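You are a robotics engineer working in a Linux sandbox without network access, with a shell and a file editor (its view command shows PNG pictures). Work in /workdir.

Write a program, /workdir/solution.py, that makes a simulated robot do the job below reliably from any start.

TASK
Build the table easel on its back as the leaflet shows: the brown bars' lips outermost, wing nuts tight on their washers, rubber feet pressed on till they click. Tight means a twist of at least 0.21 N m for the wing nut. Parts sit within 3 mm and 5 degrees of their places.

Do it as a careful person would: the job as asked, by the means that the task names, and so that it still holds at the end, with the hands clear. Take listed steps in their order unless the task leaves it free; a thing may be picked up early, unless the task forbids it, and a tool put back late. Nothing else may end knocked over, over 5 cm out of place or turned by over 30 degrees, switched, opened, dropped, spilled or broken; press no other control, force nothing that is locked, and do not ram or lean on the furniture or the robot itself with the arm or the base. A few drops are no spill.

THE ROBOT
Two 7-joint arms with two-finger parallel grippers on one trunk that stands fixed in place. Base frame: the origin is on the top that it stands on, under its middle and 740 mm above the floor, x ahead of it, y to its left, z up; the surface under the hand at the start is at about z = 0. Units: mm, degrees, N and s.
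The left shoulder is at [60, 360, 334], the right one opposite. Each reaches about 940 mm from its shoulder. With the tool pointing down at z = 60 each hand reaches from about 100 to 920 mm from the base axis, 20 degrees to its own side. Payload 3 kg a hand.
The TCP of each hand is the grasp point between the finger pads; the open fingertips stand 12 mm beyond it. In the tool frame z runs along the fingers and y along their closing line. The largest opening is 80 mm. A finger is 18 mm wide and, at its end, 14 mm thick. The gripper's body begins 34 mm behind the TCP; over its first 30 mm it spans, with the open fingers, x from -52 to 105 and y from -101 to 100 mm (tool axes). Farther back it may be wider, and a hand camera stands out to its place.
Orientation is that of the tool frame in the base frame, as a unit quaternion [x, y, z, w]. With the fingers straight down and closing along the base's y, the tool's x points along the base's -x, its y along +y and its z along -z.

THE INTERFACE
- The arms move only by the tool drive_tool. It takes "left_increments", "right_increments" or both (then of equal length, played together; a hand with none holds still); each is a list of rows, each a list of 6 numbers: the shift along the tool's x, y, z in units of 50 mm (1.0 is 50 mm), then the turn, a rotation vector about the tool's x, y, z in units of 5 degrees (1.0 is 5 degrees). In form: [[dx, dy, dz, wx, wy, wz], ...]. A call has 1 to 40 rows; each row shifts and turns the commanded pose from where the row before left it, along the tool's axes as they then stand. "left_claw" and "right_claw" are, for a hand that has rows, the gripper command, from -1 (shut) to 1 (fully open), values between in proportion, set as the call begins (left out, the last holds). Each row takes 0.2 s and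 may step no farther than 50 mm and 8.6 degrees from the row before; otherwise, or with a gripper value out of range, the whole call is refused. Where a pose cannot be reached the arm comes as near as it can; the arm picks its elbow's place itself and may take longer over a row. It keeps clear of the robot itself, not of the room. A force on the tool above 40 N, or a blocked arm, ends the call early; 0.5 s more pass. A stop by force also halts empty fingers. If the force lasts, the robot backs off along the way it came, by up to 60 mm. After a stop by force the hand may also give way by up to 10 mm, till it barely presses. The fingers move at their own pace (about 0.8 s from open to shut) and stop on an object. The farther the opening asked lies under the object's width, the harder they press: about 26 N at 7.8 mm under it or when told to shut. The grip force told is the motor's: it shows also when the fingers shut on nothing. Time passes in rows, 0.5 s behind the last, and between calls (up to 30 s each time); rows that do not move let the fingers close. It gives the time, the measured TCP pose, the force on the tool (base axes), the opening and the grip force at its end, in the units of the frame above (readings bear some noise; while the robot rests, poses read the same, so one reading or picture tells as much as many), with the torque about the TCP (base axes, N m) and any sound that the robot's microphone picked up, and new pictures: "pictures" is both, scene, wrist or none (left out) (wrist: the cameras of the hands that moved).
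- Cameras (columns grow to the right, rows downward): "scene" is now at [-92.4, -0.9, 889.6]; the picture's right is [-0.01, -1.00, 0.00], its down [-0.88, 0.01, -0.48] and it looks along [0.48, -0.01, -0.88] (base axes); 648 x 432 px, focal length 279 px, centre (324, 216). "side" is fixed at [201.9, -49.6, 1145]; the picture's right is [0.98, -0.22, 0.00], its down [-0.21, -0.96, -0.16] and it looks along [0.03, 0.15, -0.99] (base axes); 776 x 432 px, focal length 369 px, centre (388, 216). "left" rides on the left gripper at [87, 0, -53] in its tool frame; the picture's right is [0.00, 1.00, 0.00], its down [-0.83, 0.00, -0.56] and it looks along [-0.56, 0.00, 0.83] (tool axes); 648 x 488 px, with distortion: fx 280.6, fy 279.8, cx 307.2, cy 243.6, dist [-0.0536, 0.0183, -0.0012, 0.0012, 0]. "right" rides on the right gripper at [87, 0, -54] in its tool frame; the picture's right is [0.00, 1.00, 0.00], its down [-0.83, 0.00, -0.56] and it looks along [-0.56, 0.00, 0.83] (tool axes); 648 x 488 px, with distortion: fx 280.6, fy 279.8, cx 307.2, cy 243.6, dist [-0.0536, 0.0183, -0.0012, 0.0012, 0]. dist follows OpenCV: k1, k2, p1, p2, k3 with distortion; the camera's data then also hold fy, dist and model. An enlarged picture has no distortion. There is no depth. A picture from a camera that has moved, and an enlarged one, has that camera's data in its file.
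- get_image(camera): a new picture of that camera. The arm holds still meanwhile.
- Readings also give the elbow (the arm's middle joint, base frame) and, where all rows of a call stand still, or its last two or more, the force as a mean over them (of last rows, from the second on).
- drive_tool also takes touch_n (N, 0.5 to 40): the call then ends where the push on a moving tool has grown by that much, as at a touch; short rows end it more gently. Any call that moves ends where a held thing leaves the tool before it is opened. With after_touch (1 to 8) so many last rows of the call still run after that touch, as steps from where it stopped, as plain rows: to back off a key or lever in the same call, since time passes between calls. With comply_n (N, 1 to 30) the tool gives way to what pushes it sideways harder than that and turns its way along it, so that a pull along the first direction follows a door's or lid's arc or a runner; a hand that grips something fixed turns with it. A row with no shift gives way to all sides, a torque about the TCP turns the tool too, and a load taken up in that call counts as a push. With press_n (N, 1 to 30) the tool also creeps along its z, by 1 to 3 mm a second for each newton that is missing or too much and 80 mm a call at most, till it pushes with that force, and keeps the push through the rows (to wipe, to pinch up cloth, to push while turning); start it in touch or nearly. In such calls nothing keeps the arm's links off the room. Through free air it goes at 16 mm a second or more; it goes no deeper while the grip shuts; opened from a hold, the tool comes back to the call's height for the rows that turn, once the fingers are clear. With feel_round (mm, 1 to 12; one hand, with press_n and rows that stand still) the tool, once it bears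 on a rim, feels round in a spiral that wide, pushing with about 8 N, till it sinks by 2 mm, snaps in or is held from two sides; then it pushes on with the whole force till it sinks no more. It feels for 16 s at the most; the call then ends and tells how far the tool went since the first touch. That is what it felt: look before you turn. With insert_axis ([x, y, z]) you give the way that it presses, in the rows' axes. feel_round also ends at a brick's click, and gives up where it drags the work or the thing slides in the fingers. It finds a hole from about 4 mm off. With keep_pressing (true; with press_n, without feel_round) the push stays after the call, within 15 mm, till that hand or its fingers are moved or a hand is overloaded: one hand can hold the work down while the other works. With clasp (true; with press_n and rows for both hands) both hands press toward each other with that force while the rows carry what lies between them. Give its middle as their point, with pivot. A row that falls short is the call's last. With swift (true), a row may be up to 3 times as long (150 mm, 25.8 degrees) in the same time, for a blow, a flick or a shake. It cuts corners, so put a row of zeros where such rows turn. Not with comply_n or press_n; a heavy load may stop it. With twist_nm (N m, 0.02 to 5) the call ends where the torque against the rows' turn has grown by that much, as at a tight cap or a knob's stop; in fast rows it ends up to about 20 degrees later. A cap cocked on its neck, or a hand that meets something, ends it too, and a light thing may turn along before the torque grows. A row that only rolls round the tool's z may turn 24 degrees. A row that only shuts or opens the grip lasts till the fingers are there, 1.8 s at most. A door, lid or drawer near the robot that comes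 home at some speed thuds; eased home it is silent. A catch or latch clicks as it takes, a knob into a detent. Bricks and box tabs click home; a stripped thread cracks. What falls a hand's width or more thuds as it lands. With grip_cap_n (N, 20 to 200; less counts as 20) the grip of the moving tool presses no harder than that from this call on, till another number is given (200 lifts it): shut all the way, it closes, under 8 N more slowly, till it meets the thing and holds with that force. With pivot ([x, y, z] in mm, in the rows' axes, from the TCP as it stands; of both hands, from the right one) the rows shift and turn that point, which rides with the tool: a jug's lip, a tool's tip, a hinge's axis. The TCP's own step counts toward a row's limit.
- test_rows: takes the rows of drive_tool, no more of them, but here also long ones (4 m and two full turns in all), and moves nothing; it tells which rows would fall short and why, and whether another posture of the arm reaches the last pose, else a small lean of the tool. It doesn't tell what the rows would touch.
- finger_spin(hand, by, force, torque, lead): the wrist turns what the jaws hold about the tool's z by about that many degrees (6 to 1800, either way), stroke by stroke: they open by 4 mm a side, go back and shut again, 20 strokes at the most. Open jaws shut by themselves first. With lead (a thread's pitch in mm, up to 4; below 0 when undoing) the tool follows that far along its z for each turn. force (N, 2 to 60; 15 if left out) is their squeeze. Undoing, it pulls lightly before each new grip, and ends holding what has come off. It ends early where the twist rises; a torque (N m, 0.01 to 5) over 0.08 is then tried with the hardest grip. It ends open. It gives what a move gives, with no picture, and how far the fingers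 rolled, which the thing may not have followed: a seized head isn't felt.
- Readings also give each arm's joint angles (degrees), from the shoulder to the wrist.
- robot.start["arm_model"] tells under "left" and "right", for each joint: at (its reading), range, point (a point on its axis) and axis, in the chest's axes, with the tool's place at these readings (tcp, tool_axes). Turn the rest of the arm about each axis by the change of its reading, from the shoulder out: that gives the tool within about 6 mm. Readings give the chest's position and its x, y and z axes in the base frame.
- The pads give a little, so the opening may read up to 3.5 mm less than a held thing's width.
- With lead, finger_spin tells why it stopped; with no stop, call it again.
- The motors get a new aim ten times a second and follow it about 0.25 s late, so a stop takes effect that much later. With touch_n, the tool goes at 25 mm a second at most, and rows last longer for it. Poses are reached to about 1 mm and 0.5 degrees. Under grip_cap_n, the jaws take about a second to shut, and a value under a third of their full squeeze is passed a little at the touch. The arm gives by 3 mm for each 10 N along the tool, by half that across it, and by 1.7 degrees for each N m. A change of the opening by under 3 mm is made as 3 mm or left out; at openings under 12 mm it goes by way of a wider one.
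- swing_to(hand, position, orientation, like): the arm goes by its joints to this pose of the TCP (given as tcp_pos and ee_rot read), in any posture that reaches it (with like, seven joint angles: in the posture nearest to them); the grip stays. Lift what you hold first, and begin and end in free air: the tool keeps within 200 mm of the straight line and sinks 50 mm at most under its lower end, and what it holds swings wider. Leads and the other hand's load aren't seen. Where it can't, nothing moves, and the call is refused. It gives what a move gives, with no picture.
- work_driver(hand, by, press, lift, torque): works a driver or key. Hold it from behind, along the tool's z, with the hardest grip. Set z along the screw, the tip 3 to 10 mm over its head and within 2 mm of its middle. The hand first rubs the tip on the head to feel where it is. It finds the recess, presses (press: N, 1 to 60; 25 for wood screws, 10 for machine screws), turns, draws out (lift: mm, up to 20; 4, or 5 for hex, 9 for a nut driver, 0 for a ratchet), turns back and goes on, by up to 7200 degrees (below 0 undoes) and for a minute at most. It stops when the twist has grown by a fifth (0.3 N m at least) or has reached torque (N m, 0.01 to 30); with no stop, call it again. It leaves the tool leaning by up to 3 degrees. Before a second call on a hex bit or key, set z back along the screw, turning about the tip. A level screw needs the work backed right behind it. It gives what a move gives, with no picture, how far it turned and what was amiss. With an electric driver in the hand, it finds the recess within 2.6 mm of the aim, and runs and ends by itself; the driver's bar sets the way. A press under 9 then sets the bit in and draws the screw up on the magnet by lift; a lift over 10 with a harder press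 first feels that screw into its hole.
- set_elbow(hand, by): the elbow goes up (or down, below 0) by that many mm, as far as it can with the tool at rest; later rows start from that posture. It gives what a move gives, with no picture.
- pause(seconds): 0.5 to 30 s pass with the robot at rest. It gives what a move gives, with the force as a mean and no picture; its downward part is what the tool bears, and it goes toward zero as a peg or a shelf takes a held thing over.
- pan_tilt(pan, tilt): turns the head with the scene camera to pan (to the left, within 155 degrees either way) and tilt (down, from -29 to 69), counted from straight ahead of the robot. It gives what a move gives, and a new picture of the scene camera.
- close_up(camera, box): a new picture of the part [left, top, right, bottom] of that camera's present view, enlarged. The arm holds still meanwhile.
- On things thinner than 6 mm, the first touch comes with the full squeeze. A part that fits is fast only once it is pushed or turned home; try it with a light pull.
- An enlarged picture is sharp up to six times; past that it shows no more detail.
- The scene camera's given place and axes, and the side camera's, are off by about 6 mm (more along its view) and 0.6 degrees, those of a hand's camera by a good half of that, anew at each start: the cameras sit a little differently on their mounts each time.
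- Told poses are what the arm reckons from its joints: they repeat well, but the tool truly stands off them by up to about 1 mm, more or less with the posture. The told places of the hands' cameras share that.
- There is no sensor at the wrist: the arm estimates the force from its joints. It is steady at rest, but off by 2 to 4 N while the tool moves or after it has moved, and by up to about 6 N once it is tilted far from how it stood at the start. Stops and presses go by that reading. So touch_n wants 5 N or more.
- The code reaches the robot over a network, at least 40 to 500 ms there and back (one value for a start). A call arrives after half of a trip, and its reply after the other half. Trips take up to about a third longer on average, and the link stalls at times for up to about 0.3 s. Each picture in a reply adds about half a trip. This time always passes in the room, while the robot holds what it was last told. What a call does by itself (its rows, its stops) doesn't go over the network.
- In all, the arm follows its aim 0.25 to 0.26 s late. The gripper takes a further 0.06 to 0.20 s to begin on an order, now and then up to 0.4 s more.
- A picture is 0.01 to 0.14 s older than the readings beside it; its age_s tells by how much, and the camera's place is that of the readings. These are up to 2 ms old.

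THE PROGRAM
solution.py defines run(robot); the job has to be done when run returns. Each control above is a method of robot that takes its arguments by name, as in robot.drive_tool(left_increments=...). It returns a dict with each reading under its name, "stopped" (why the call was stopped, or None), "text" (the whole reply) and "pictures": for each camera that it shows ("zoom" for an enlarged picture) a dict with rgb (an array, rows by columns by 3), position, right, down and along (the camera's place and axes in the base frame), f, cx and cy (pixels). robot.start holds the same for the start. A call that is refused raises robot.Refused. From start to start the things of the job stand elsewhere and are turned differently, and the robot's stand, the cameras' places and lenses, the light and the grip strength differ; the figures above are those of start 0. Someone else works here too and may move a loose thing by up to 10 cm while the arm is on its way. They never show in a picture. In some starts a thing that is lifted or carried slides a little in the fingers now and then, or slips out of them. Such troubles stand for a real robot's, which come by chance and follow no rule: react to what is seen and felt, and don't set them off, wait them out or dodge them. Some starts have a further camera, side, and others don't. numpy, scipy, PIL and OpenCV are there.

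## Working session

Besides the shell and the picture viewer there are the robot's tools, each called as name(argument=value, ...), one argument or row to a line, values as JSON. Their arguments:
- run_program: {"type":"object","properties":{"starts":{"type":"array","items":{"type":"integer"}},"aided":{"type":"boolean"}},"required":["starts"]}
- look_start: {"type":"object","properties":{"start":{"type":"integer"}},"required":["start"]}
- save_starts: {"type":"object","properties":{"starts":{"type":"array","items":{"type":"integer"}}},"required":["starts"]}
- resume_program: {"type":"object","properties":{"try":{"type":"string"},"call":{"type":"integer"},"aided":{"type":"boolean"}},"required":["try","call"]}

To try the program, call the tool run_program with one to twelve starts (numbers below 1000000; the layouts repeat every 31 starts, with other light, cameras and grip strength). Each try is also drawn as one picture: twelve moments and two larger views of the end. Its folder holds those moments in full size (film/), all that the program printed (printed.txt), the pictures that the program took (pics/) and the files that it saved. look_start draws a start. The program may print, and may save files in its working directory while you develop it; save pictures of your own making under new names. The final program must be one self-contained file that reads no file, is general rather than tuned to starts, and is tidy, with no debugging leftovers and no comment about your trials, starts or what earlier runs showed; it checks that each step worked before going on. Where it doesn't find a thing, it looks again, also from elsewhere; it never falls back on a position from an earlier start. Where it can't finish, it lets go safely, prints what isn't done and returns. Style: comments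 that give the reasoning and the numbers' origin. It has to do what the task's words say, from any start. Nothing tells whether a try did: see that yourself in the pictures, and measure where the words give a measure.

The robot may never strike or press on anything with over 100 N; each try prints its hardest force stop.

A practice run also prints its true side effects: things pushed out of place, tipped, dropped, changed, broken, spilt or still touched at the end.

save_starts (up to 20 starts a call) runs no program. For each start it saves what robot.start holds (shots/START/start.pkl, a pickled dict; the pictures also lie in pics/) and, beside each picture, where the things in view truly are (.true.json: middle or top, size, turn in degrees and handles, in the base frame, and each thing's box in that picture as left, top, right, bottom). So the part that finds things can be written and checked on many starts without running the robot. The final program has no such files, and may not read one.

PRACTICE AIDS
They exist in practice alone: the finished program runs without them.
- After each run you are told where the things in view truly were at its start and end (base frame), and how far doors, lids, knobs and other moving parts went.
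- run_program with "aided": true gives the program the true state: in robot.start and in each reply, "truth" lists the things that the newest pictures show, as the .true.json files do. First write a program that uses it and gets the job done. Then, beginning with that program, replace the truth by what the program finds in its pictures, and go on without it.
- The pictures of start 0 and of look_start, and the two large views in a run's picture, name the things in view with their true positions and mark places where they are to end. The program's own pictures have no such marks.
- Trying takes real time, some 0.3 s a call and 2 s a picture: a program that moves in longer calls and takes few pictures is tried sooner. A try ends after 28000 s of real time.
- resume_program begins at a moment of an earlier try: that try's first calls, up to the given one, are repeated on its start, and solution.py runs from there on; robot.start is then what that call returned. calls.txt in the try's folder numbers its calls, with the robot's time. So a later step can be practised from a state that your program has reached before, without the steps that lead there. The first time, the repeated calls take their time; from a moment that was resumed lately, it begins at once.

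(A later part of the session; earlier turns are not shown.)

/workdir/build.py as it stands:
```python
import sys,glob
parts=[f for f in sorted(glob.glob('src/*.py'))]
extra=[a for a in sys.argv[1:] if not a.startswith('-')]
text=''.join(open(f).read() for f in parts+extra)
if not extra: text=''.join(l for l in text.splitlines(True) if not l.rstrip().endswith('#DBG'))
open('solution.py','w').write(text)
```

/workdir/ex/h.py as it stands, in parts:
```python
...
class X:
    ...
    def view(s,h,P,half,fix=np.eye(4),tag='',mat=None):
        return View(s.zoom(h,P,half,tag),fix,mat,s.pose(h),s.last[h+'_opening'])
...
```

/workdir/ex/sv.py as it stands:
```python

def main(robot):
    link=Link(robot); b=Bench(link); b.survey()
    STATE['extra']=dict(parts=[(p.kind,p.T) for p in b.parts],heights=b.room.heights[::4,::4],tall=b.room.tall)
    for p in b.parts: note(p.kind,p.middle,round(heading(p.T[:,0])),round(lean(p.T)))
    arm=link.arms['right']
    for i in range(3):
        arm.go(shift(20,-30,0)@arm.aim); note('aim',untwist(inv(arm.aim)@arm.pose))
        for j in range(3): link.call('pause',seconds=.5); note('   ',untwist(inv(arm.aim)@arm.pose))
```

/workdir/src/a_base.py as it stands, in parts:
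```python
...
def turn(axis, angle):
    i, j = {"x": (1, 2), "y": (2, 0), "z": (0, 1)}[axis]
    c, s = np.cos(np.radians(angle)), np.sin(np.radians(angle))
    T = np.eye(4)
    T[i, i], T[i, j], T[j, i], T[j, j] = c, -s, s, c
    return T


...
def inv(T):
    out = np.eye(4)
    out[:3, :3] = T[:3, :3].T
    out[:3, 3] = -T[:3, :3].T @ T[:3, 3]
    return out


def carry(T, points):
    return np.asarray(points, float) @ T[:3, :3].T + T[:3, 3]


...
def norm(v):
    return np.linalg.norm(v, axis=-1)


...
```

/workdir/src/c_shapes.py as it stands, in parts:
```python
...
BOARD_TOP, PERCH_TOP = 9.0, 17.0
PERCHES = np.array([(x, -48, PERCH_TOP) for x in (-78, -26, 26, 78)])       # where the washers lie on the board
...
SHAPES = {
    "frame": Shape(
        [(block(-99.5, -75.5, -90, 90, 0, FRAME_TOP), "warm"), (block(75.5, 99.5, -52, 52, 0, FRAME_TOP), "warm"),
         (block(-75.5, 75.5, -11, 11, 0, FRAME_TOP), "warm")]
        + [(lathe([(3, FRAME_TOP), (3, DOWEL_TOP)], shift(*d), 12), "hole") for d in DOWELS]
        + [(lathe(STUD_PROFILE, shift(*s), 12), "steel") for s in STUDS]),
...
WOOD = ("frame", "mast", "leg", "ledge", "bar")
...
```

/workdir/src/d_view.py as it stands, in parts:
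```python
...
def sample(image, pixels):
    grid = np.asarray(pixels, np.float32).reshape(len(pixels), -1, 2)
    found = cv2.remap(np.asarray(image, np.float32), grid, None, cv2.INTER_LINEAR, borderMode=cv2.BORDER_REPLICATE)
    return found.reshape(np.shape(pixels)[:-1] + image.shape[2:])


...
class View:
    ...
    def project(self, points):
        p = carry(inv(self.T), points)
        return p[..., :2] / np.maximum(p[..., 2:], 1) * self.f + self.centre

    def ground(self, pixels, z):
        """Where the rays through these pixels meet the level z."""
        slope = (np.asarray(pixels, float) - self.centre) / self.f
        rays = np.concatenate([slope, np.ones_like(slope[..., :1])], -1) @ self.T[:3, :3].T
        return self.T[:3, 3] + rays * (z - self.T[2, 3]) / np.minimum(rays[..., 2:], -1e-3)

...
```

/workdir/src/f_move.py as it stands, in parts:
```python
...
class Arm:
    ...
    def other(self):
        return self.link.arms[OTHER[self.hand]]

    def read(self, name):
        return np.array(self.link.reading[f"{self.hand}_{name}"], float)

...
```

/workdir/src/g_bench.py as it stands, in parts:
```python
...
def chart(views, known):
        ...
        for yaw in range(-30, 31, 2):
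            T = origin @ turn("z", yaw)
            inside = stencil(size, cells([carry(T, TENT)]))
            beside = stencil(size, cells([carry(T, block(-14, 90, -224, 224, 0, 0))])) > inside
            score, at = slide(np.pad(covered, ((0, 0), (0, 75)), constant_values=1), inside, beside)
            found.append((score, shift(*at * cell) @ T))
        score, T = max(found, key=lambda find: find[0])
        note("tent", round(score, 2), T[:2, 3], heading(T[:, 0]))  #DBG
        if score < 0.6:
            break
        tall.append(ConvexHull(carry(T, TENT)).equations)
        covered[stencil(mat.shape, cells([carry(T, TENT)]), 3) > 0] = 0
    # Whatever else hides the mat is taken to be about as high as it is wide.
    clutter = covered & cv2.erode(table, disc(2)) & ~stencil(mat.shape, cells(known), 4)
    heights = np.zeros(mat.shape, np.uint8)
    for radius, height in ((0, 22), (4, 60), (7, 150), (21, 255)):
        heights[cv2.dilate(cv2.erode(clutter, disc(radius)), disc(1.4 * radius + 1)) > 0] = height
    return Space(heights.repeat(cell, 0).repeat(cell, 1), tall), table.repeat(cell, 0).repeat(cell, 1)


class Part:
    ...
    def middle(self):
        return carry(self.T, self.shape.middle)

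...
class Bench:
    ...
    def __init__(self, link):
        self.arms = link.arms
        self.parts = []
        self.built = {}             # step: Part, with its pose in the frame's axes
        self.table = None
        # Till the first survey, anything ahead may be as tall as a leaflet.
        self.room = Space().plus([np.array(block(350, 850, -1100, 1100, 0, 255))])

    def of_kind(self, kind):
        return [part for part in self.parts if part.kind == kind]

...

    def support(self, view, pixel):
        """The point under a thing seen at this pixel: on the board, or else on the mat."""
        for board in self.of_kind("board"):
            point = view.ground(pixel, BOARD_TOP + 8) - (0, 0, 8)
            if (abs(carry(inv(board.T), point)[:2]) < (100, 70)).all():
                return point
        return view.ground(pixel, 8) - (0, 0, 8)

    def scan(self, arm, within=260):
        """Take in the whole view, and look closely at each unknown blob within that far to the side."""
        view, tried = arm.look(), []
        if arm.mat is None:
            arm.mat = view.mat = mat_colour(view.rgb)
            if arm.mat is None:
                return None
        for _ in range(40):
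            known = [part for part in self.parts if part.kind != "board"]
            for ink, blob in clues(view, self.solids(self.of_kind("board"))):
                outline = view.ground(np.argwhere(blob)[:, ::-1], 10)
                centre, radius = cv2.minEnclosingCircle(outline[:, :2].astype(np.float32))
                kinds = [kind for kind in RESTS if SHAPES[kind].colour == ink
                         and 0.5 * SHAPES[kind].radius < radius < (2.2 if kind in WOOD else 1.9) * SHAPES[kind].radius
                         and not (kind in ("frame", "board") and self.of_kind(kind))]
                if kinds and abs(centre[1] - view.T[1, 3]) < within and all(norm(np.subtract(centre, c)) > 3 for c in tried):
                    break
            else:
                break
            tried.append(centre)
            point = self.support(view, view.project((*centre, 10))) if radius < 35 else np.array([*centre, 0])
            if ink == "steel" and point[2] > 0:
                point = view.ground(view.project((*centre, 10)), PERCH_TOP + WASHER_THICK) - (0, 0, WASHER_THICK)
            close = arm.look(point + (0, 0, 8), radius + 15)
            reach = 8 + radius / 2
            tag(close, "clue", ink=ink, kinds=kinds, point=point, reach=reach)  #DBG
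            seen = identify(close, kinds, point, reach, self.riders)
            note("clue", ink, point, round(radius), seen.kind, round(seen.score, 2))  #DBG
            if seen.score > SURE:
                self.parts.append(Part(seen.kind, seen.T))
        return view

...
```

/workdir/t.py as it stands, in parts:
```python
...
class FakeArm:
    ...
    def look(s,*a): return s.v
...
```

View /workdir/pics/a.png

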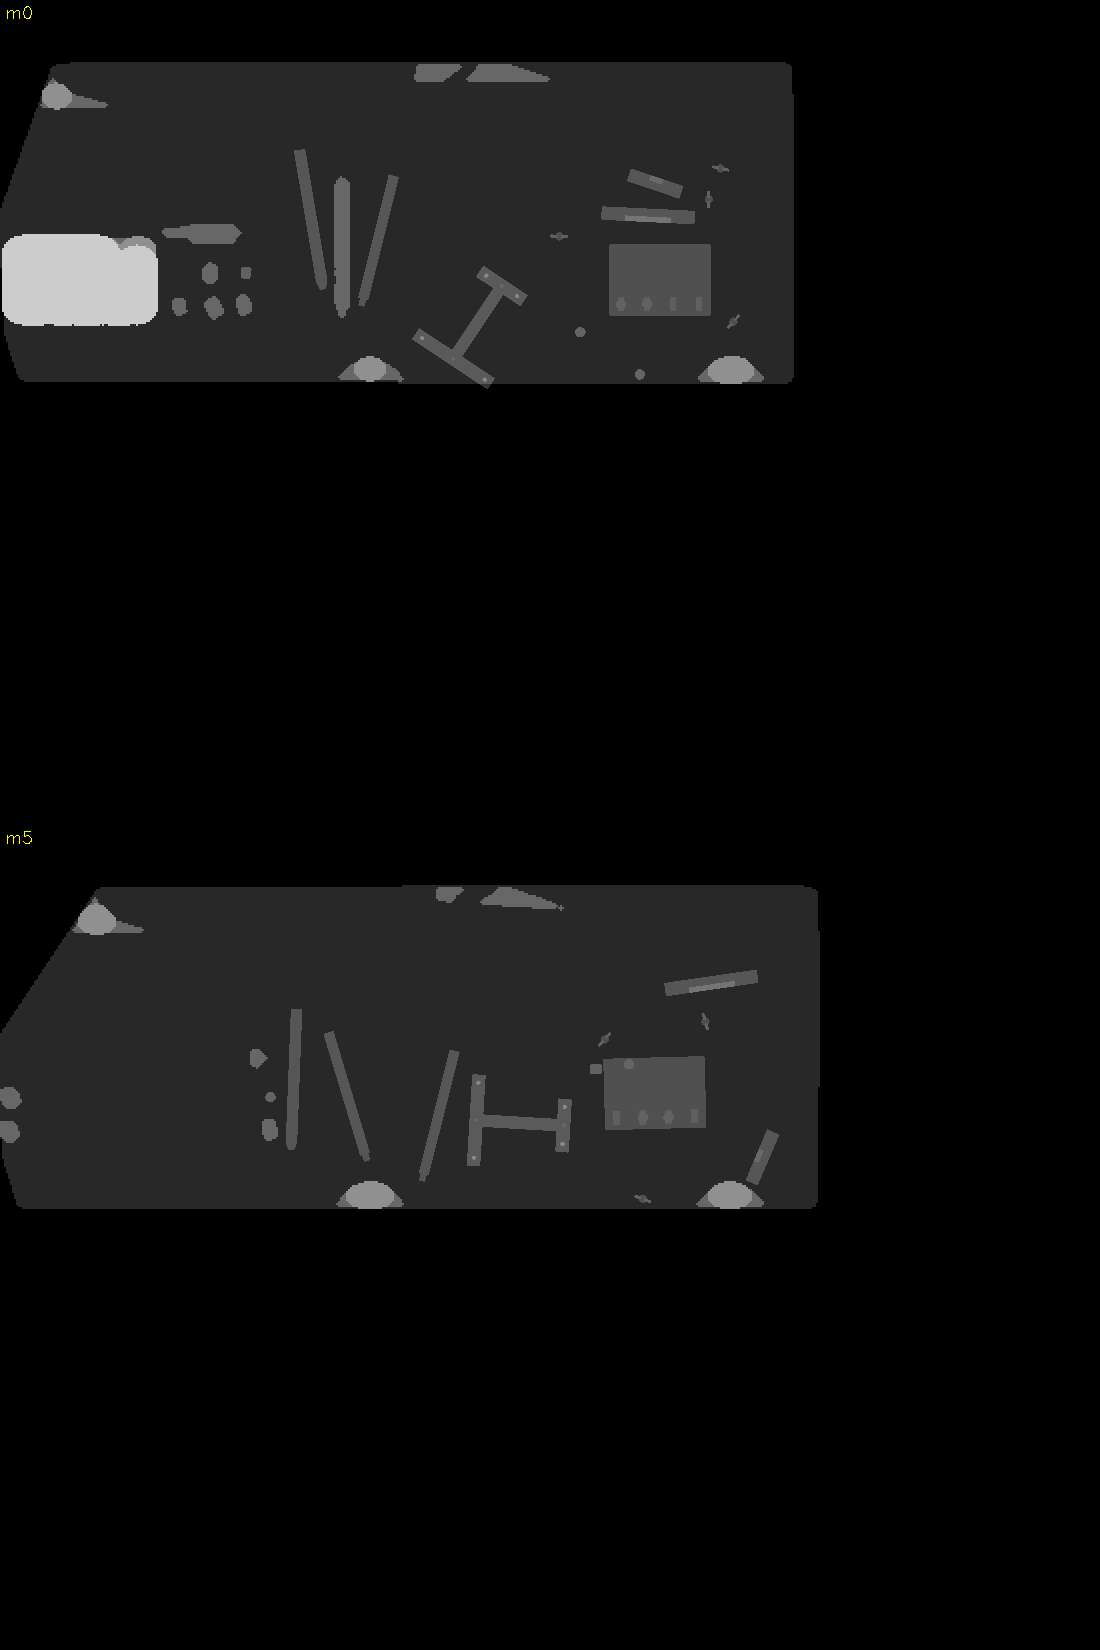

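```bash
cd /workdir; python - <<'E'
s=open('src/g_bench.py').read()
s=s.replace("if score < 0.6:\n            break","if score < 0.68:\n            break").replace("(21, 255)","(23, 255)")
s=s.replace("            known = [part for part in self.parts if part.kind != \"board\"]\n","")
a=s.index('    def support('); b=s.index('    def scan(')
s=s[:a]+'''    def support(self, view, point, kind):
        """Where a small part that shows at this point rests: on its perch, on the board or on the mat."""
        def at(level):
            return view.ground(view.project(point), level + SHAPES[kind].middle[2]) - (0, 0, SHAPES[kind].middle[2])

        for board in self.of_kind("board") * (kind not in WOOD):
            if kind == "washer" and norm(carry(board.T, PERCHES) - at(PERCH_TOP)).min() < 10:
                return at(PERCH_TOP)
            if (abs(carry(inv(board.T), at(BOARD_TOP))[:2]) < (100, 70)).all():
                return at(BOARD_TOP)
        return at(0)

    def admit(self, view, seen):
        """Enter a sighting, unless it is only a second one of a known part."""
        part = Part(seen.kind, seen.T)
        if part.kind == "board":
            # The board's outline is the same end for end; the washers show on which side the perches are.
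            def washers(T):
                spots = carry(T, PERCHES[:, None] + [(6, 0, 1.6), (-6, 0, 1.6)])
                return sample(view.inked("steel"), view.project(spots)).sum() + 0.3 * T[:2, 0] @ self.board_way
            part.T = max((part.T, part.T @ turn("z", 180)), key=washers)
            self.board_way = part.T[:2, 0]
        if all(norm(other.middle - part.middle) > 10 or other.shape.colour != part.shape.colour for other in self.parts):
            self.parts.append(part)

'''+s[b:]
a=s.index('            point = self.support(view, view.project'); b=s.index('            close = arm.look(')
s=s[:a]+"            point = self.support(view, (*centre, 10), kinds[0])\n"+s[b:]
s=s.replace("                self.parts.append(Part(seen.kind, seen.T))\n        return view","                self.admit(close, seen)\n        return view")
s=s.replace("        self.table = None\n","        self.table, self.board_way = None, np.zeros(2)\n")
open('src/g_bench.py','w').write(s)
E
python build.py ex/sv.py ex/log.py
```

```text
(no output)
```

run_program(
  starts=[5,7,8,11,14,15,16,28],
)

```text
start 5: the program ran to its end; ended at 10 s after 5 calls; force stops 0; side effects: none; picture: runs/024_start5/film.png
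truly, at the start (base frame, mm): easel back frame middle [255.0, 61.0, 25.0], turned -93.0 degrees; easel leg middle [269.0, 224.0, 6.0], turned -11.0 degrees; easel leg middle [308.0, 405.0, 6.0], turned 20.0 degrees; easel mast middle [341.0, 513.0, 6.0], turned 178.0 degrees; canvas ledge middle [534.0, -322.0, 16.0], turned -82.0 degrees; top clamp bar middle [185.0, -425.0, 12.0], turned -23.0 degrees; easel washer middle [264.0, -134.0, 18.0], turned 92.0 degrees; easel washer middle [265.0, -186.0, 18.0], turned 92.0 degrees; easel washer middle [267.0, -238.0, 18.0], turned 92.0 degrees; easel washer middle [268.0, -290.0, 18.0], turned 92.0 degrees; wing nut middle [422.0, -108.0, 9.0], turned 137.0 degrees; wing nut middle [103.0, -185.0, 9.0], turned 70.0 degrees; wing nut middle [455.0, -311.0, 9.0], turned 18.0 degrees; wing nut middle [47.0, -73.0, 9.0], turned -53.0 degrees; rubber foot middle [363.0, -91.0, 8.0], turned -171.0 degrees; rubber foot middle [371.0, -153.0, 19.0], turned 23.0 degrees
truly, at the end (base frame, mm): easel back frame middle [255.0, 61.0, 25.0], turned -93.0 degrees; easel leg middle [269.0, 224.0, 6.0], turned -11.0 degrees; easel leg middle [308.0, 405.0, 6.0], turned 20.0 degrees; easel mast middle [341.0, 513.0, 6.0], turned 178.0 degrees; canvas ledge middle [534.0, -322.0, 16.0], turned -82.0 degrees; top clamp bar middle [185.0, -425.0, 12.0], turned -23.0 degrees; easel washer middle [264.0, -134.0, 18.0], turned 92.0 degrees; easel washer middle [265.0, -186.0, 18.0], turned 92.0 degrees; easel washer middle [267.0, -238.0, 18.0], turned 92.0 degrees; easel washer middle [268.0, -290.0, 18.0], turned 92.0 degrees; wing nut middle [422.0, -108.0, 9.0], turned 137.0 degrees; wing nut middle [103.0, -185.0, 9.0],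 turned 70.0 degrees; wing nut middle [455.0, -311.0, 9.0], turned 18.0 degrees; wing nut middle [47.0, -73.0, 9.0], turned -53.0 degrees; rubber foot middle [363.0, -91.0, 8.0], turned -171.0 degrees; rubber foot middle [371.0, -153.0, 19.0], turned 23.0 degrees

start 7: the program ran to its end; ended at 9 s after 5 calls; force stops 0; side effects: none; picture: runs/024_start7/film.png
truly, at the start (base frame, mm): easel back frame middle [295.0, 179.0, 25.0], turned -18.0 degrees; easel leg middle [292.0, 369.0, 6.0], turned -18.0 degrees; easel leg middle [338.0, 466.0, 6.0], turned 7.0 degrees; easel mast middle [227.0, 525.0, 6.0], turned -177.0 degrees; canvas ledge middle [420.0, -82.0, 16.0], turned -88.0 degrees; top clamp bar middle [437.0, -304.0, 12.0], turned -64.0 degrees; easel washer middle [242.0, -144.0, 18.0], turned 90.0 degrees; easel washer middle [242.0, -248.0, 18.0], turned 90.0 degrees; wing nut middle [378.0, -184.0, 5.0], turned -110.0 degrees; wing nut middle [113.0, -91.0, 9.0], turned -161.0 degrees; wing nut middle [166.0, -204.0, 9.0], turned -27.0 degrees; wing nut middle [105.0, 16.0, 9.0], turned -21.0 degrees; rubber foot middle [197.0, 18.0, 10.0], turned -98.0 degrees; rubber foot middle [485.0, -102.0, 10.0], turned 144.0 degrees; easel leaflet middle [580.0, 162.0, 133.0], turned -86.0 degrees; fittings board middle [290.0, -170.0, 9.0], turned -90.0 degrees
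truly, at the end (base frame, mm): easel back frame middle [295.0, 179.0, 25.0], turned -18.0 degrees; easel leg middle [292.0, 369.0, 6.0], turned -18.0 degrees; easel leg middle [338.0, 466.0, 6.0], turned 7.0 degrees; easel mast middle [227.0, 525.0, 6.0], turned -177.0 degrees; canvas ledge middle [420.0, -82.0, 16.0], turned -88.0 degrees; top clamp bar middle [437.0, -304.0, 12.0], turned -64.0 degrees; easel washer middle [242.0, -144.0, 18.0], turned 90.0 degrees; easel washer middle [242.0, -248.0, 18.0], turned 90.0 degrees; wing nut middle [378.0, -184.0, 5.0], turned -110.0 degrees; wing nut middle [113.0, -91.0, 9.0], turned -161.0 degrees; wing nut middle [166.0, -204.0, 9.0], turned -27.0 degrees; wing nut middle [105.0, 16.0, 9.0], turned -21.0 degrees; rubber foot middle [197.0, 18.0, 10.0], turned -98.0 degrees; rubber foot middle [485.0, -102.0, 10.0], turned 144.0 degrees; black paint pan middle [304.0, 659.0, 6.0], turned -92.0 degrees; easel leaflet middle [580.0, 162.0, 133.0], turned -86.0 degrees

start 8: the program ran to its end; ended at 7 s after 5 calls; force stops 0; side effects: none; picture: runs/024_start8/film.png
truly, at the start (base frame, mm): easel back frame middle [222.0, 148.0, 25.0], turned 58.0 degrees; easel leg middle [400.0, 372.0, 6.0], turned 4.0 degrees; easel leg middle [386.0, 423.0, 6.0], turned 0.0 degrees; easel mast middle [428.0, 505.0, 6.0], turned 163.0 degrees; canvas ledge middle [416.0, -204.0, 16.0], turned -88.0 degrees; top clamp bar middle [476.0, -239.0, 12.0], turned -98.0 degrees; easel washer middle [226.0, -202.0, 18.0], turned 101.0 degrees; easel washer middle [236.0, -253.0, 18.0], turned 101.0 degrees; easel washer middle [246.0, -305.0, 18.0], turned 101.0 degrees; easel washer middle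 [256.0, -356.0, 18.0], turned 101.0 degrees; wing nut middle [356.0, -112.0, 9.0], turned 73.0 degrees; wing nut middle [446.0, -380.0, 9.0], turned 84.0 degrees; wing nut middle [295.0, -380.0, 11.0], turned 118.0 degrees; wing nut middle [231.0, -91.0, 9.0], turned 66.0 degrees; rubber foot middle [664.0, -189.0, 10.0], turned 43.0 degrees; rubber foot middle [531.0, -170.0, 10.0], turned 47.0 degrees
truly, at the end (base frame, mm): easel back frame middle [222.0, 148.0, 25.0], turned 58.0 degrees; easel leg middle [400.0, 372.0, 6.0], turned 4.0 degrees; easel leg middle [386.0, 423.0, 6.0], turned 0.0 degrees; easel mast middle [428.0, 505.0, 6.0], turned 163.0 degrees; canvas ledge middle [416.0, -204.0, 16.0], turned -88.0 degrees; top clamp bar middle [476.0, -239.0, 12.0], turned -98.0 degrees; easel washer middle [226.0, -202.0, 18.0], turned 101.0 degrees; easel washer middle [236.0, -253.0, 18.0], turned 101.0 degrees; easel washer middle [246.0, -305.0, 18.0], turned 101.0 degrees; easel washer middle [256.0, -356.0, 18.0], turned 101.0 degrees; wing nut middle [356.0, -112.0, 9.0], turned 73.0 degrees; wing nut middle [446.0, -380.0, 9.0], turned 84.0 degrees; wing nut middle [295.0, -380.0, 11.0], turned 118.0 degrees; wing nut middle [231.0, -91.0, 9.0], turned 66.0 degrees; rubber foot middle [664.0, -189.0, 10.0], turned 43.0 degrees; rubber foot middle [531.0, -170.0, 10.0], turned 47.0 degrees

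start 11: the program ran to its end; ended at 10 s after 5 calls; force stops 0; side effects: none; picture: runs/024_start11/film.png
truly, at the start (base frame, mm): easel back frame middle [293.0, -427.0, 25.0], turned -20.0 degrees; easel leg middle [442.0, -206.0, 6.0], turned 5.0 degrees; easel leg middle [345.0, -153.0, 6.0], turned 5.0 degrees; easel mast middle [464.0, -33.0, 6.0], turned 152.0 degrees; canvas ledge middle [416.0, -793.0, 16.0], turned -97.0 degrees; top clamp bar middle [549.0, -790.0, 12.0], turned -115.0 degrees; easel washer middle [228.0, -709.0, 18.0], turned 92.0 degrees; easel washer middle [230.0, -761.0, 18.0], turned 92.0 degrees; easel washer middle [232.0, -813.0, 18.0], turned 92.0 degrees; easel washer middle [235.0, -865.0, 18.0], turned 92.0 degrees; wing nut middle [372.0, -619.0, 9.0], turned 84.0 degrees; wing nut middle [81.0, -574.0, 9.0], turned 123.0 degrees; wing nut middle [327.0, -903.0, 5.0], turned 174.0 degrees; wing nut middle [185.0, -973.0, 9.0], turned 156.0 degrees; rubber foot middle [132.0, -662.0, 10.0], turned -69.0 degrees; rubber foot middle [162.0, -813.0, 10.0], turned -4.0 degrees
truly, at the end (base frame, mm): easel back frame middle [293.0, -427.0, 25.0], turned -20.0 degrees; easel leg middle [442.0, -206.0, 6.0], turned 5.0 degrees; easel leg middle [345.0, -153.0, 6.0], turned 5.0 degrees; easel mast middle [464.0, -33.0, 6.0], turned 152.0 degrees; canvas ledge middle [416.0, -793.0, 16.0], turned -97.0 degrees; top clamp bar middle [549.0, -790.0, 12.0], turned -115.0 degrees; easel washer middle [228.0, -709.0, 18.0], turned 92.0 degrees; easel washer middle [230.0, -761.0, 18.0], turned 92.0 degrees; easel washer middle [232.0, -813.0, 18.0], turned 92.0 degrees; easel washer middle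 [235.0, -865.0, 18.0], turned 92.0 degrees; wing nut middle [372.0, -619.0, 9.0], turned 84.0 degrees; wing nut middle [81.0, -574.0, 9.0], turned 123.0 degrees; wing nut middle [327.0, -903.0, 5.0], turned 174.0 degrees; wing nut middle [185.0, -973.0, 9.0], turned 156.0 degrees; rubber foot middle [132.0, -662.0, 10.0], turned -69.0 degrees; rubber foot middle [162.0, -813.0, 10.0], turned -4.0 degrees

start 14: the program ran to its end; ended at 9 s after 5 calls; force stops 0; side effects: none; picture: runs/024_start14/film.png
truly, at the start (base frame, mm): easel back frame middle [221.0, 85.0, 25.0], turned 81.0 degrees; easel leg middle [468.0, 316.0, 6.0], turned -1.0 degrees; easel leg middle [354.0, 365.0, 6.0], turned 3.0 degrees; easel mast middle [291.0, 423.0, 6.0], turned -10.0 degrees; canvas ledge middle [51.0, -182.0, 16.0], turned -88.0 degrees; top clamp bar middle [543.0, -268.0, 12.0], turned 9.0 degrees; easel washer middle [267.0, -199.0, 18.0], turned 97.0 degrees; easel washer middle [274.0, -250.0, 18.0], turned 97.0 degrees; easel washer middle [280.0, -302.0, 18.0], turned 97.0 degrees; easel washer middle [287.0, -354.0, 18.0], turned 97.0 degrees; wing nut middle [401.0, -353.0, 18.0], turned 21.0 degrees; wing nut middle [412.0, -266.0, 5.0], turned 82.0 degrees; wing nut middle [443.0, -223.0, 9.0], turned 94.0 degrees; wing nut middle [322.0, -77.0, 9.0], turned -167.0 degrees; rubber foot middle [317.0, -124.0, 10.0], turned -57.0 degrees; rubber foot middle [184.0, -155.0, 10.0], turned 25.0 degrees
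truly, at the end (base frame, mm): easel back frame middle [221.0, 85.0, 25.0], turned 81.0 degrees; easel leg middle [468.0, 316.0, 6.0], turned -1.0 degrees; easel leg middle [354.0, 365.0, 6.0], turned 3.0 degrees; easel mast middle [291.0, 423.0, 6.0], turned -10.0 degrees; canvas ledge middle [51.0, -182.0, 16.0], turned -88.0 degrees; top clamp bar middle [543.0, -268.0, 12.0], turned 9.0 degrees; easel washer middle [267.0, -199.0, 18.0], turned 97.0 degrees; easel washer middle [274.0, -250.0, 18.0], turned 97.0 degrees; easel washer middle [280.0, -302.0, 18.0], turned 97.0 degrees; easel washer middle [287.0, -354.0, 18.0], turned 97.0 degrees; wing nut middle [401.0, -353.0, 18.0], turned 21.0 degrees; wing nut middle [412.0, -266.0, 5.0], turned 82.0 degrees; wing nut middle [443.0, -223.0, 9.0], turned 94.0 degrees; wing nut middle [322.0, -77.0, 9.0], turned -167.0 degrees; rubber foot middle [317.0, -124.0, 10.0], turned -57.0 degrees; rubber foot middle [184.0, -155.0, 10.0], turned 25.0 degrees

start 15: the program ran to its end; ended at 6 s after 5 calls; force stops 0; side effects: none; picture: runs/024_start15/film.png
truly, at the start (base frame, mm): easel back frame middle [232.0, 93.0, 25.0], turned -92.0 degrees; easel leg middle [286.0, 378.0, 6.0], turned -6.0 degrees; easel leg middle [410.0, 473.0, 6.0], turned -3.0 degrees; easel mast middle [274.0, 590.0, 6.0], turned 176.0 degrees; canvas ledge middle [410.0, -160.0, 16.0], turned -88.0 degrees; top clamp bar middle [472.0, -178.0, 12.0], turned 97.0 degrees; wing nut middle [358.0, 125.0, 9.0], turned 41.0 degrees; wing nut middle [127.0, -150.0, 9.0], turned -167.0 degrees; wing nut middle [87.0, -44.0, 9.0], turned -15.0 degrees; wing nut middle [29.0, -239.0, 9.0], turned 39.0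 degrees; rubber foot middle [283.0, -312.0, 10.0], turned -87.0 degrees; rubber foot middle [363.0, -54.0, 8.0], turned 162.0 degrees; easel leaflet middle [577.0, 135.0, 133.0], turned -83.0 degrees
truly, at the end (base frame, mm): easel back frame middle [232.0, 93.0, 25.0], turned -92.0 degrees; easel leg middle [286.0, 378.0, 6.0], turned -6.0 degrees; easel leg middle [410.0, 473.0, 6.0], turned -3.0 degrees; easel mast middle [274.0, 590.0, 6.0], turned 176.0 degrees; canvas ledge middle [410.0, -160.0, 16.0], turned -88.0 degrees; top clamp bar middle [472.0, -178.0, 12.0], turned 97.0 degrees; wing nut middle [358.0, 125.0, 9.0], turned 41.0 degrees; wing nut middle [127.0, -150.0, 9.0], turned -167.0 degrees; wing nut middle [87.0, -44.0, 9.0], turned -15.0 degrees; wing nut middle [29.0, -239.0, 9.0], turned 39.0 degrees; rubber foot middle [283.0, -312.0, 10.0], turned -87.0 degrees; rubber foot middle [363.0, -54.0, 8.0], turned 162.0 degrees; easel leaflet middle [577.0, 135.0, 133.0], turned -83.0 degrees; black paint pan middle [303.0, 659.0, 6.0], turned -92.0 degrees; watercolour brush middle [386.0, 740.0, 15.0], turned 0.0 degrees; purple paint pan middle [243.0, 659.0, 6.0], turned -81.0 degrees

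start 16: the program ran to its end; ended at 7 s after 5 calls; force stops 0; side effects: none; picture: runs/024_start16/film.png
truly, at the start (base frame, mm): easel back frame middle [337.0, 221.0, 25.0], turned 174.0 degrees; easel leg middle [367.0, 350.0, 6.0], turned 1.0 degrees; easel leg middle [359.0, 408.0, 6.0], turned -6.0 degrees; easel mast middle [395.0, 496.0, 6.0], turned -9.0 degrees; canvas ledge middle [243.0, 7.0, 16.0], turned -149.0 degrees; top clamp bar middle [597.0, -186.0, 12.0], turned -28.0 degrees; easel washer middle [242.0, -142.0, 18.0], turned 90.0 degrees; easel washer middle [242.0, -194.0, 18.0], turned 90.0 degrees; easel washer middle [242.0, -246.0, 18.0], turned 90.0 degrees; easel washer middle [242.0, -298.0, 18.0], turned 90.0 degrees; wing nut middle [408.0, -289.0, 9.0], turned -5.0 degrees; wing nut middle [378.0, -202.0, 5.0], turned -66.0 degrees; wing nut middle [366.0, 9.0, 9.0], turned -100.0 degrees; wing nut middle [172.0, -189.0, 9.0], turned -108.0 degrees; rubber foot middle [423.0, -327.0, 10.0], turned -176.0 degrees; rubber foot middle [492.0, -173.0, 10.0], turned -171.0 degrees
truly, at the end (base frame, mm): easel back frame middle [337.0, 221.0, 25.0], turned 174.0 degrees; easel leg middle [367.0, 350.0, 6.0], turned 1.0 degrees; easel leg middle [359.0, 408.0, 6.0], turned -6.0 degrees; easel mast middle [395.0, 496.0, 6.0], turned -9.0 degrees; canvas ledge middle [243.0, 7.0, 16.0], turned -149.0 degrees; top clamp bar middle [597.0, -186.0, 12.0], turned -28.0 degrees; easel washer middle [242.0, -142.0, 18.0], turned 90.0 degrees; easel washer middle [242.0, -194.0, 18.0], turned 90.0 degrees; easel washer middle [242.0, -246.0, 18.0], turned 90.0 degrees; easel washer middle [242.0,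 -298.0, 18.0], turned 90.0 degrees; wing nut middle [408.0, -289.0, 9.0], turned -5.0 degrees; wing nut middle [378.0, -202.0, 5.0], turned -66.0 degrees; wing nut middle [366.0, 9.0, 9.0], turned -100.0 degrees; wing nut middle [172.0, -189.0, 9.0], turned -108.0 degrees; rubber foot middle [423.0, -327.0, 10.0], turned -176.0 degrees; rubber foot middle [492.0, -173.0, 10.0], turned -171.0 degrees

start 28: the program ran to its end; ended at 8 s after 5 calls; force stops 0; side effects: none; picture: runs/024_start28/film.png
truly, at the start (base frame, mm): easel back frame middle [230.0, 108.0, 25.0], turned 79.0 degrees; easel leg middle [311.0, 302.0, 6.0], turned -1.0 degrees; easel leg middle [349.0, 354.0, 6.0], turned -1.0 degrees; easel mast middle [335.0, 474.0, 6.0], turned 165.0 degrees; canvas ledge middle [450.0, -265.0, 16.0], turned -82.0 degrees; top clamp bar middle [411.0, 9.0, 12.0], turned -80.0 degrees; easel washer middle [242.0, -192.0, 18.0], turned 90.0 degrees; easel washer middle [242.0, -244.0, 18.0], turned 90.0 degrees; easel washer middle [242.0, -296.0, 18.0], turned 90.0 degrees; easel washer middle [242.0, -348.0, 18.0], turned 90.0 degrees; wing nut middle [110.0, -218.0, 9.0], turned 107.0 degrees; wing nut middle [131.0, -141.0, 9.0], turned 138.0 degrees; wing nut middle [370.0, -180.0, 11.0], turned -19.0 degrees; wing nut middle [451.0, -403.0, 9.0], turned 80.0 degrees; rubber foot middle [272.0, -128.0, 10.0], turned 121.0 degrees; rubber foot middle [376.0, -229.0, 8.0], turned 97.0 degrees
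truly, at the end (base frame, mm): easel back frame middle [230.0, 108.0, 25.0], turned 79.0 degrees; easel leg middle [311.0, 302.0, 6.0], turned -1.0 degrees; easel leg middle [349.0, 354.0, 6.0], turned -1.0 degrees; easel mast middle [335.0, 474.0, 6.0], turned 165.0 degrees; canvas ledge middle [450.0, -265.0, 16.0], turned -82.0 degrees; top clamp bar middle [411.0, 9.0, 12.0], turned -80.0 degrees; easel washer middle [242.0, -192.0, 18.0], turned 90.0 degrees; easel washer middle [242.0, -244.0, 18.0], turned 90.0 degrees; easel washer middle [242.0, -296.0, 18.0], turned 90.0 degrees; easel washer middle [242.0, -348.0, 18.0], turned 90.0 degrees; wing nut middle [110.0, -218.0, 9.0], turned 107.0 degrees; wing nut middle [131.0, -141.0, 9.0], turned 138.0 degrees; wing nut middle [370.0, -180.0, 11.0], turned -19.0 degrees; wing nut middle [451.0, -403.0, 9.0], turned 80.0 degrees; rubber foot middle [272.0, -128.0, 10.0], turned 121.0 degrees; rubber foot middle [376.0, -229.0, 8.0], turned 97.0 degrees
```

```bash
cd /workdir && ls && cat runs/024_start5/log.txt; echo ----; cat runs/024_start5/spy.txt | cut -c1-400; wc -l src/*.py ex/*.py
```

```text
build.py
dbg.py
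ex
fix0.pkl
fix_r0.pkl
fixes023.pkl
lay.py
mont.py
pics
runs
seat023.pkl
shots
show.py
solution.py
src
start0
t.py
t2.py
t_bundle.py
5 9 Traceback (most recent call last):
  File "solution.py", line 1236, in run
    try: (globals().get('main') or _run)(Spy(robot))
         ~~~~~~~~~~~~~~~~~~~~~~~~~~~~~~~^^^^^^^^^^^^
  File "solution.py", line 1201, in main
    link=Link(robot); b=Bench(link); b.survey()
                                     ~~~~~~~~^^
  File "solution.py", line 1190, in survey
    arm.calibrate()
    ~~~~~~~~~~~~~^^
  File "solution.py", line 1022, in calibrate
    views.append(self.look(carry(self.pose, (0, 0, 3)), 45))
                 ~~~~~~~~~^^^^^^^^^^^^^^^^^^^^^^^^^^^^^^^^^
  File "solution.py", line 1015, in look
    return View(reply["pictures"]["zoom"], self.read("tcp_pos"), self.opening, self.mount, self.mat)
                                           ~~~~~~~~~^^^^^^^^^^^
  File "solution.py", line 835, in read
    return np.array(self.link.reading[f"{self.hand}_{name}"], float)
                    ~~~~~~~~~~~~~~~~~^^^^^^^^^^^^^^^^^^^^^^^
KeyError: 'left_tcp_pos'

5 9 END cpu 0
----
1 1.8 drive_tool {'left_increments': '5x'} | l p[547.1, 116.7, 399.6] F[0.0, 0.2, -1.1] M[-0.07, 0.04, -0.06] o80.0 q[71, -4, -44, 112, -3, 71, 29] left joints allow a turn about the tool's z of: [270.0, -90.0]
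2 3.6 drive_tool {'right_increments': '5x'} | r p[502.1, -285.8, 399.7] F[1.5, -0.8, 0.2] M[0.02, 0.1, -0.05] o80.0 q[5, -20, 4, 130, 1, 70, 8] right joints allow a turn about the tool's z of: [120.0, -270.0]
3 7.4 swing_to {'hand': 'left', 'position': [380.0, 560.0, 400.0], 'orientation': [0.0, 0.97, 0.0, -0.23], 'like': [-23.68, -16.58, -1.65, 124.47, -11.68, 96.75, -24.0]} | l p[379.9, 560.2, 399.6] F[0.0, 0.0, -1.2] M[-0.22, -0.16, -0.06] o80.0 q[-23, -17, -2, 124, -12, 97, -24] 
4 9.0 drive_tool {'left_claw': 1.0, 'left_increments': '4x'} | l p[380.1, 560.0, 399.6] F[0.0, 0.0, -1.2] M[-0.21, -0.16, -0.06] o80.0 q[-23, -17, -2, 124, -12, 97, -24] left joints allow a turn about the tool's z of: [190.0, -150.0]
5 9.0 close_up {'camera': 'left', 'box': [115, 198, 500, 488]} | l pNone FNone MNone oNone q[] 
  102 src/a_base.py
  126 src/b_arm.py
  120 src/c_shapes.py
  327 src/d_view.py
  119 src/e_space.py
  233 src/f_move.py
  171 src/g_bench.py
   34 ex/base.py
   29 ex/cap.py
   27 ex/e1.py
   10 ex/e2.py
   30 ex/e3.py
   21 ex/e4.py
   41 ex/e5.py
    1 ex/fix0.py
   59 ex/h.py
   48 ex/kin.py
   32 ex/log.py
   21 ex/p1.py
    9 ex/p2.py
   11 ex/p3.py
   26 ex/p4.py
   33 ex/p5.py
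   19 ex/p6.py
   43 ex/p7.py
   69 ex/sk.py
    9 ex/sv.py
 1770 total
```

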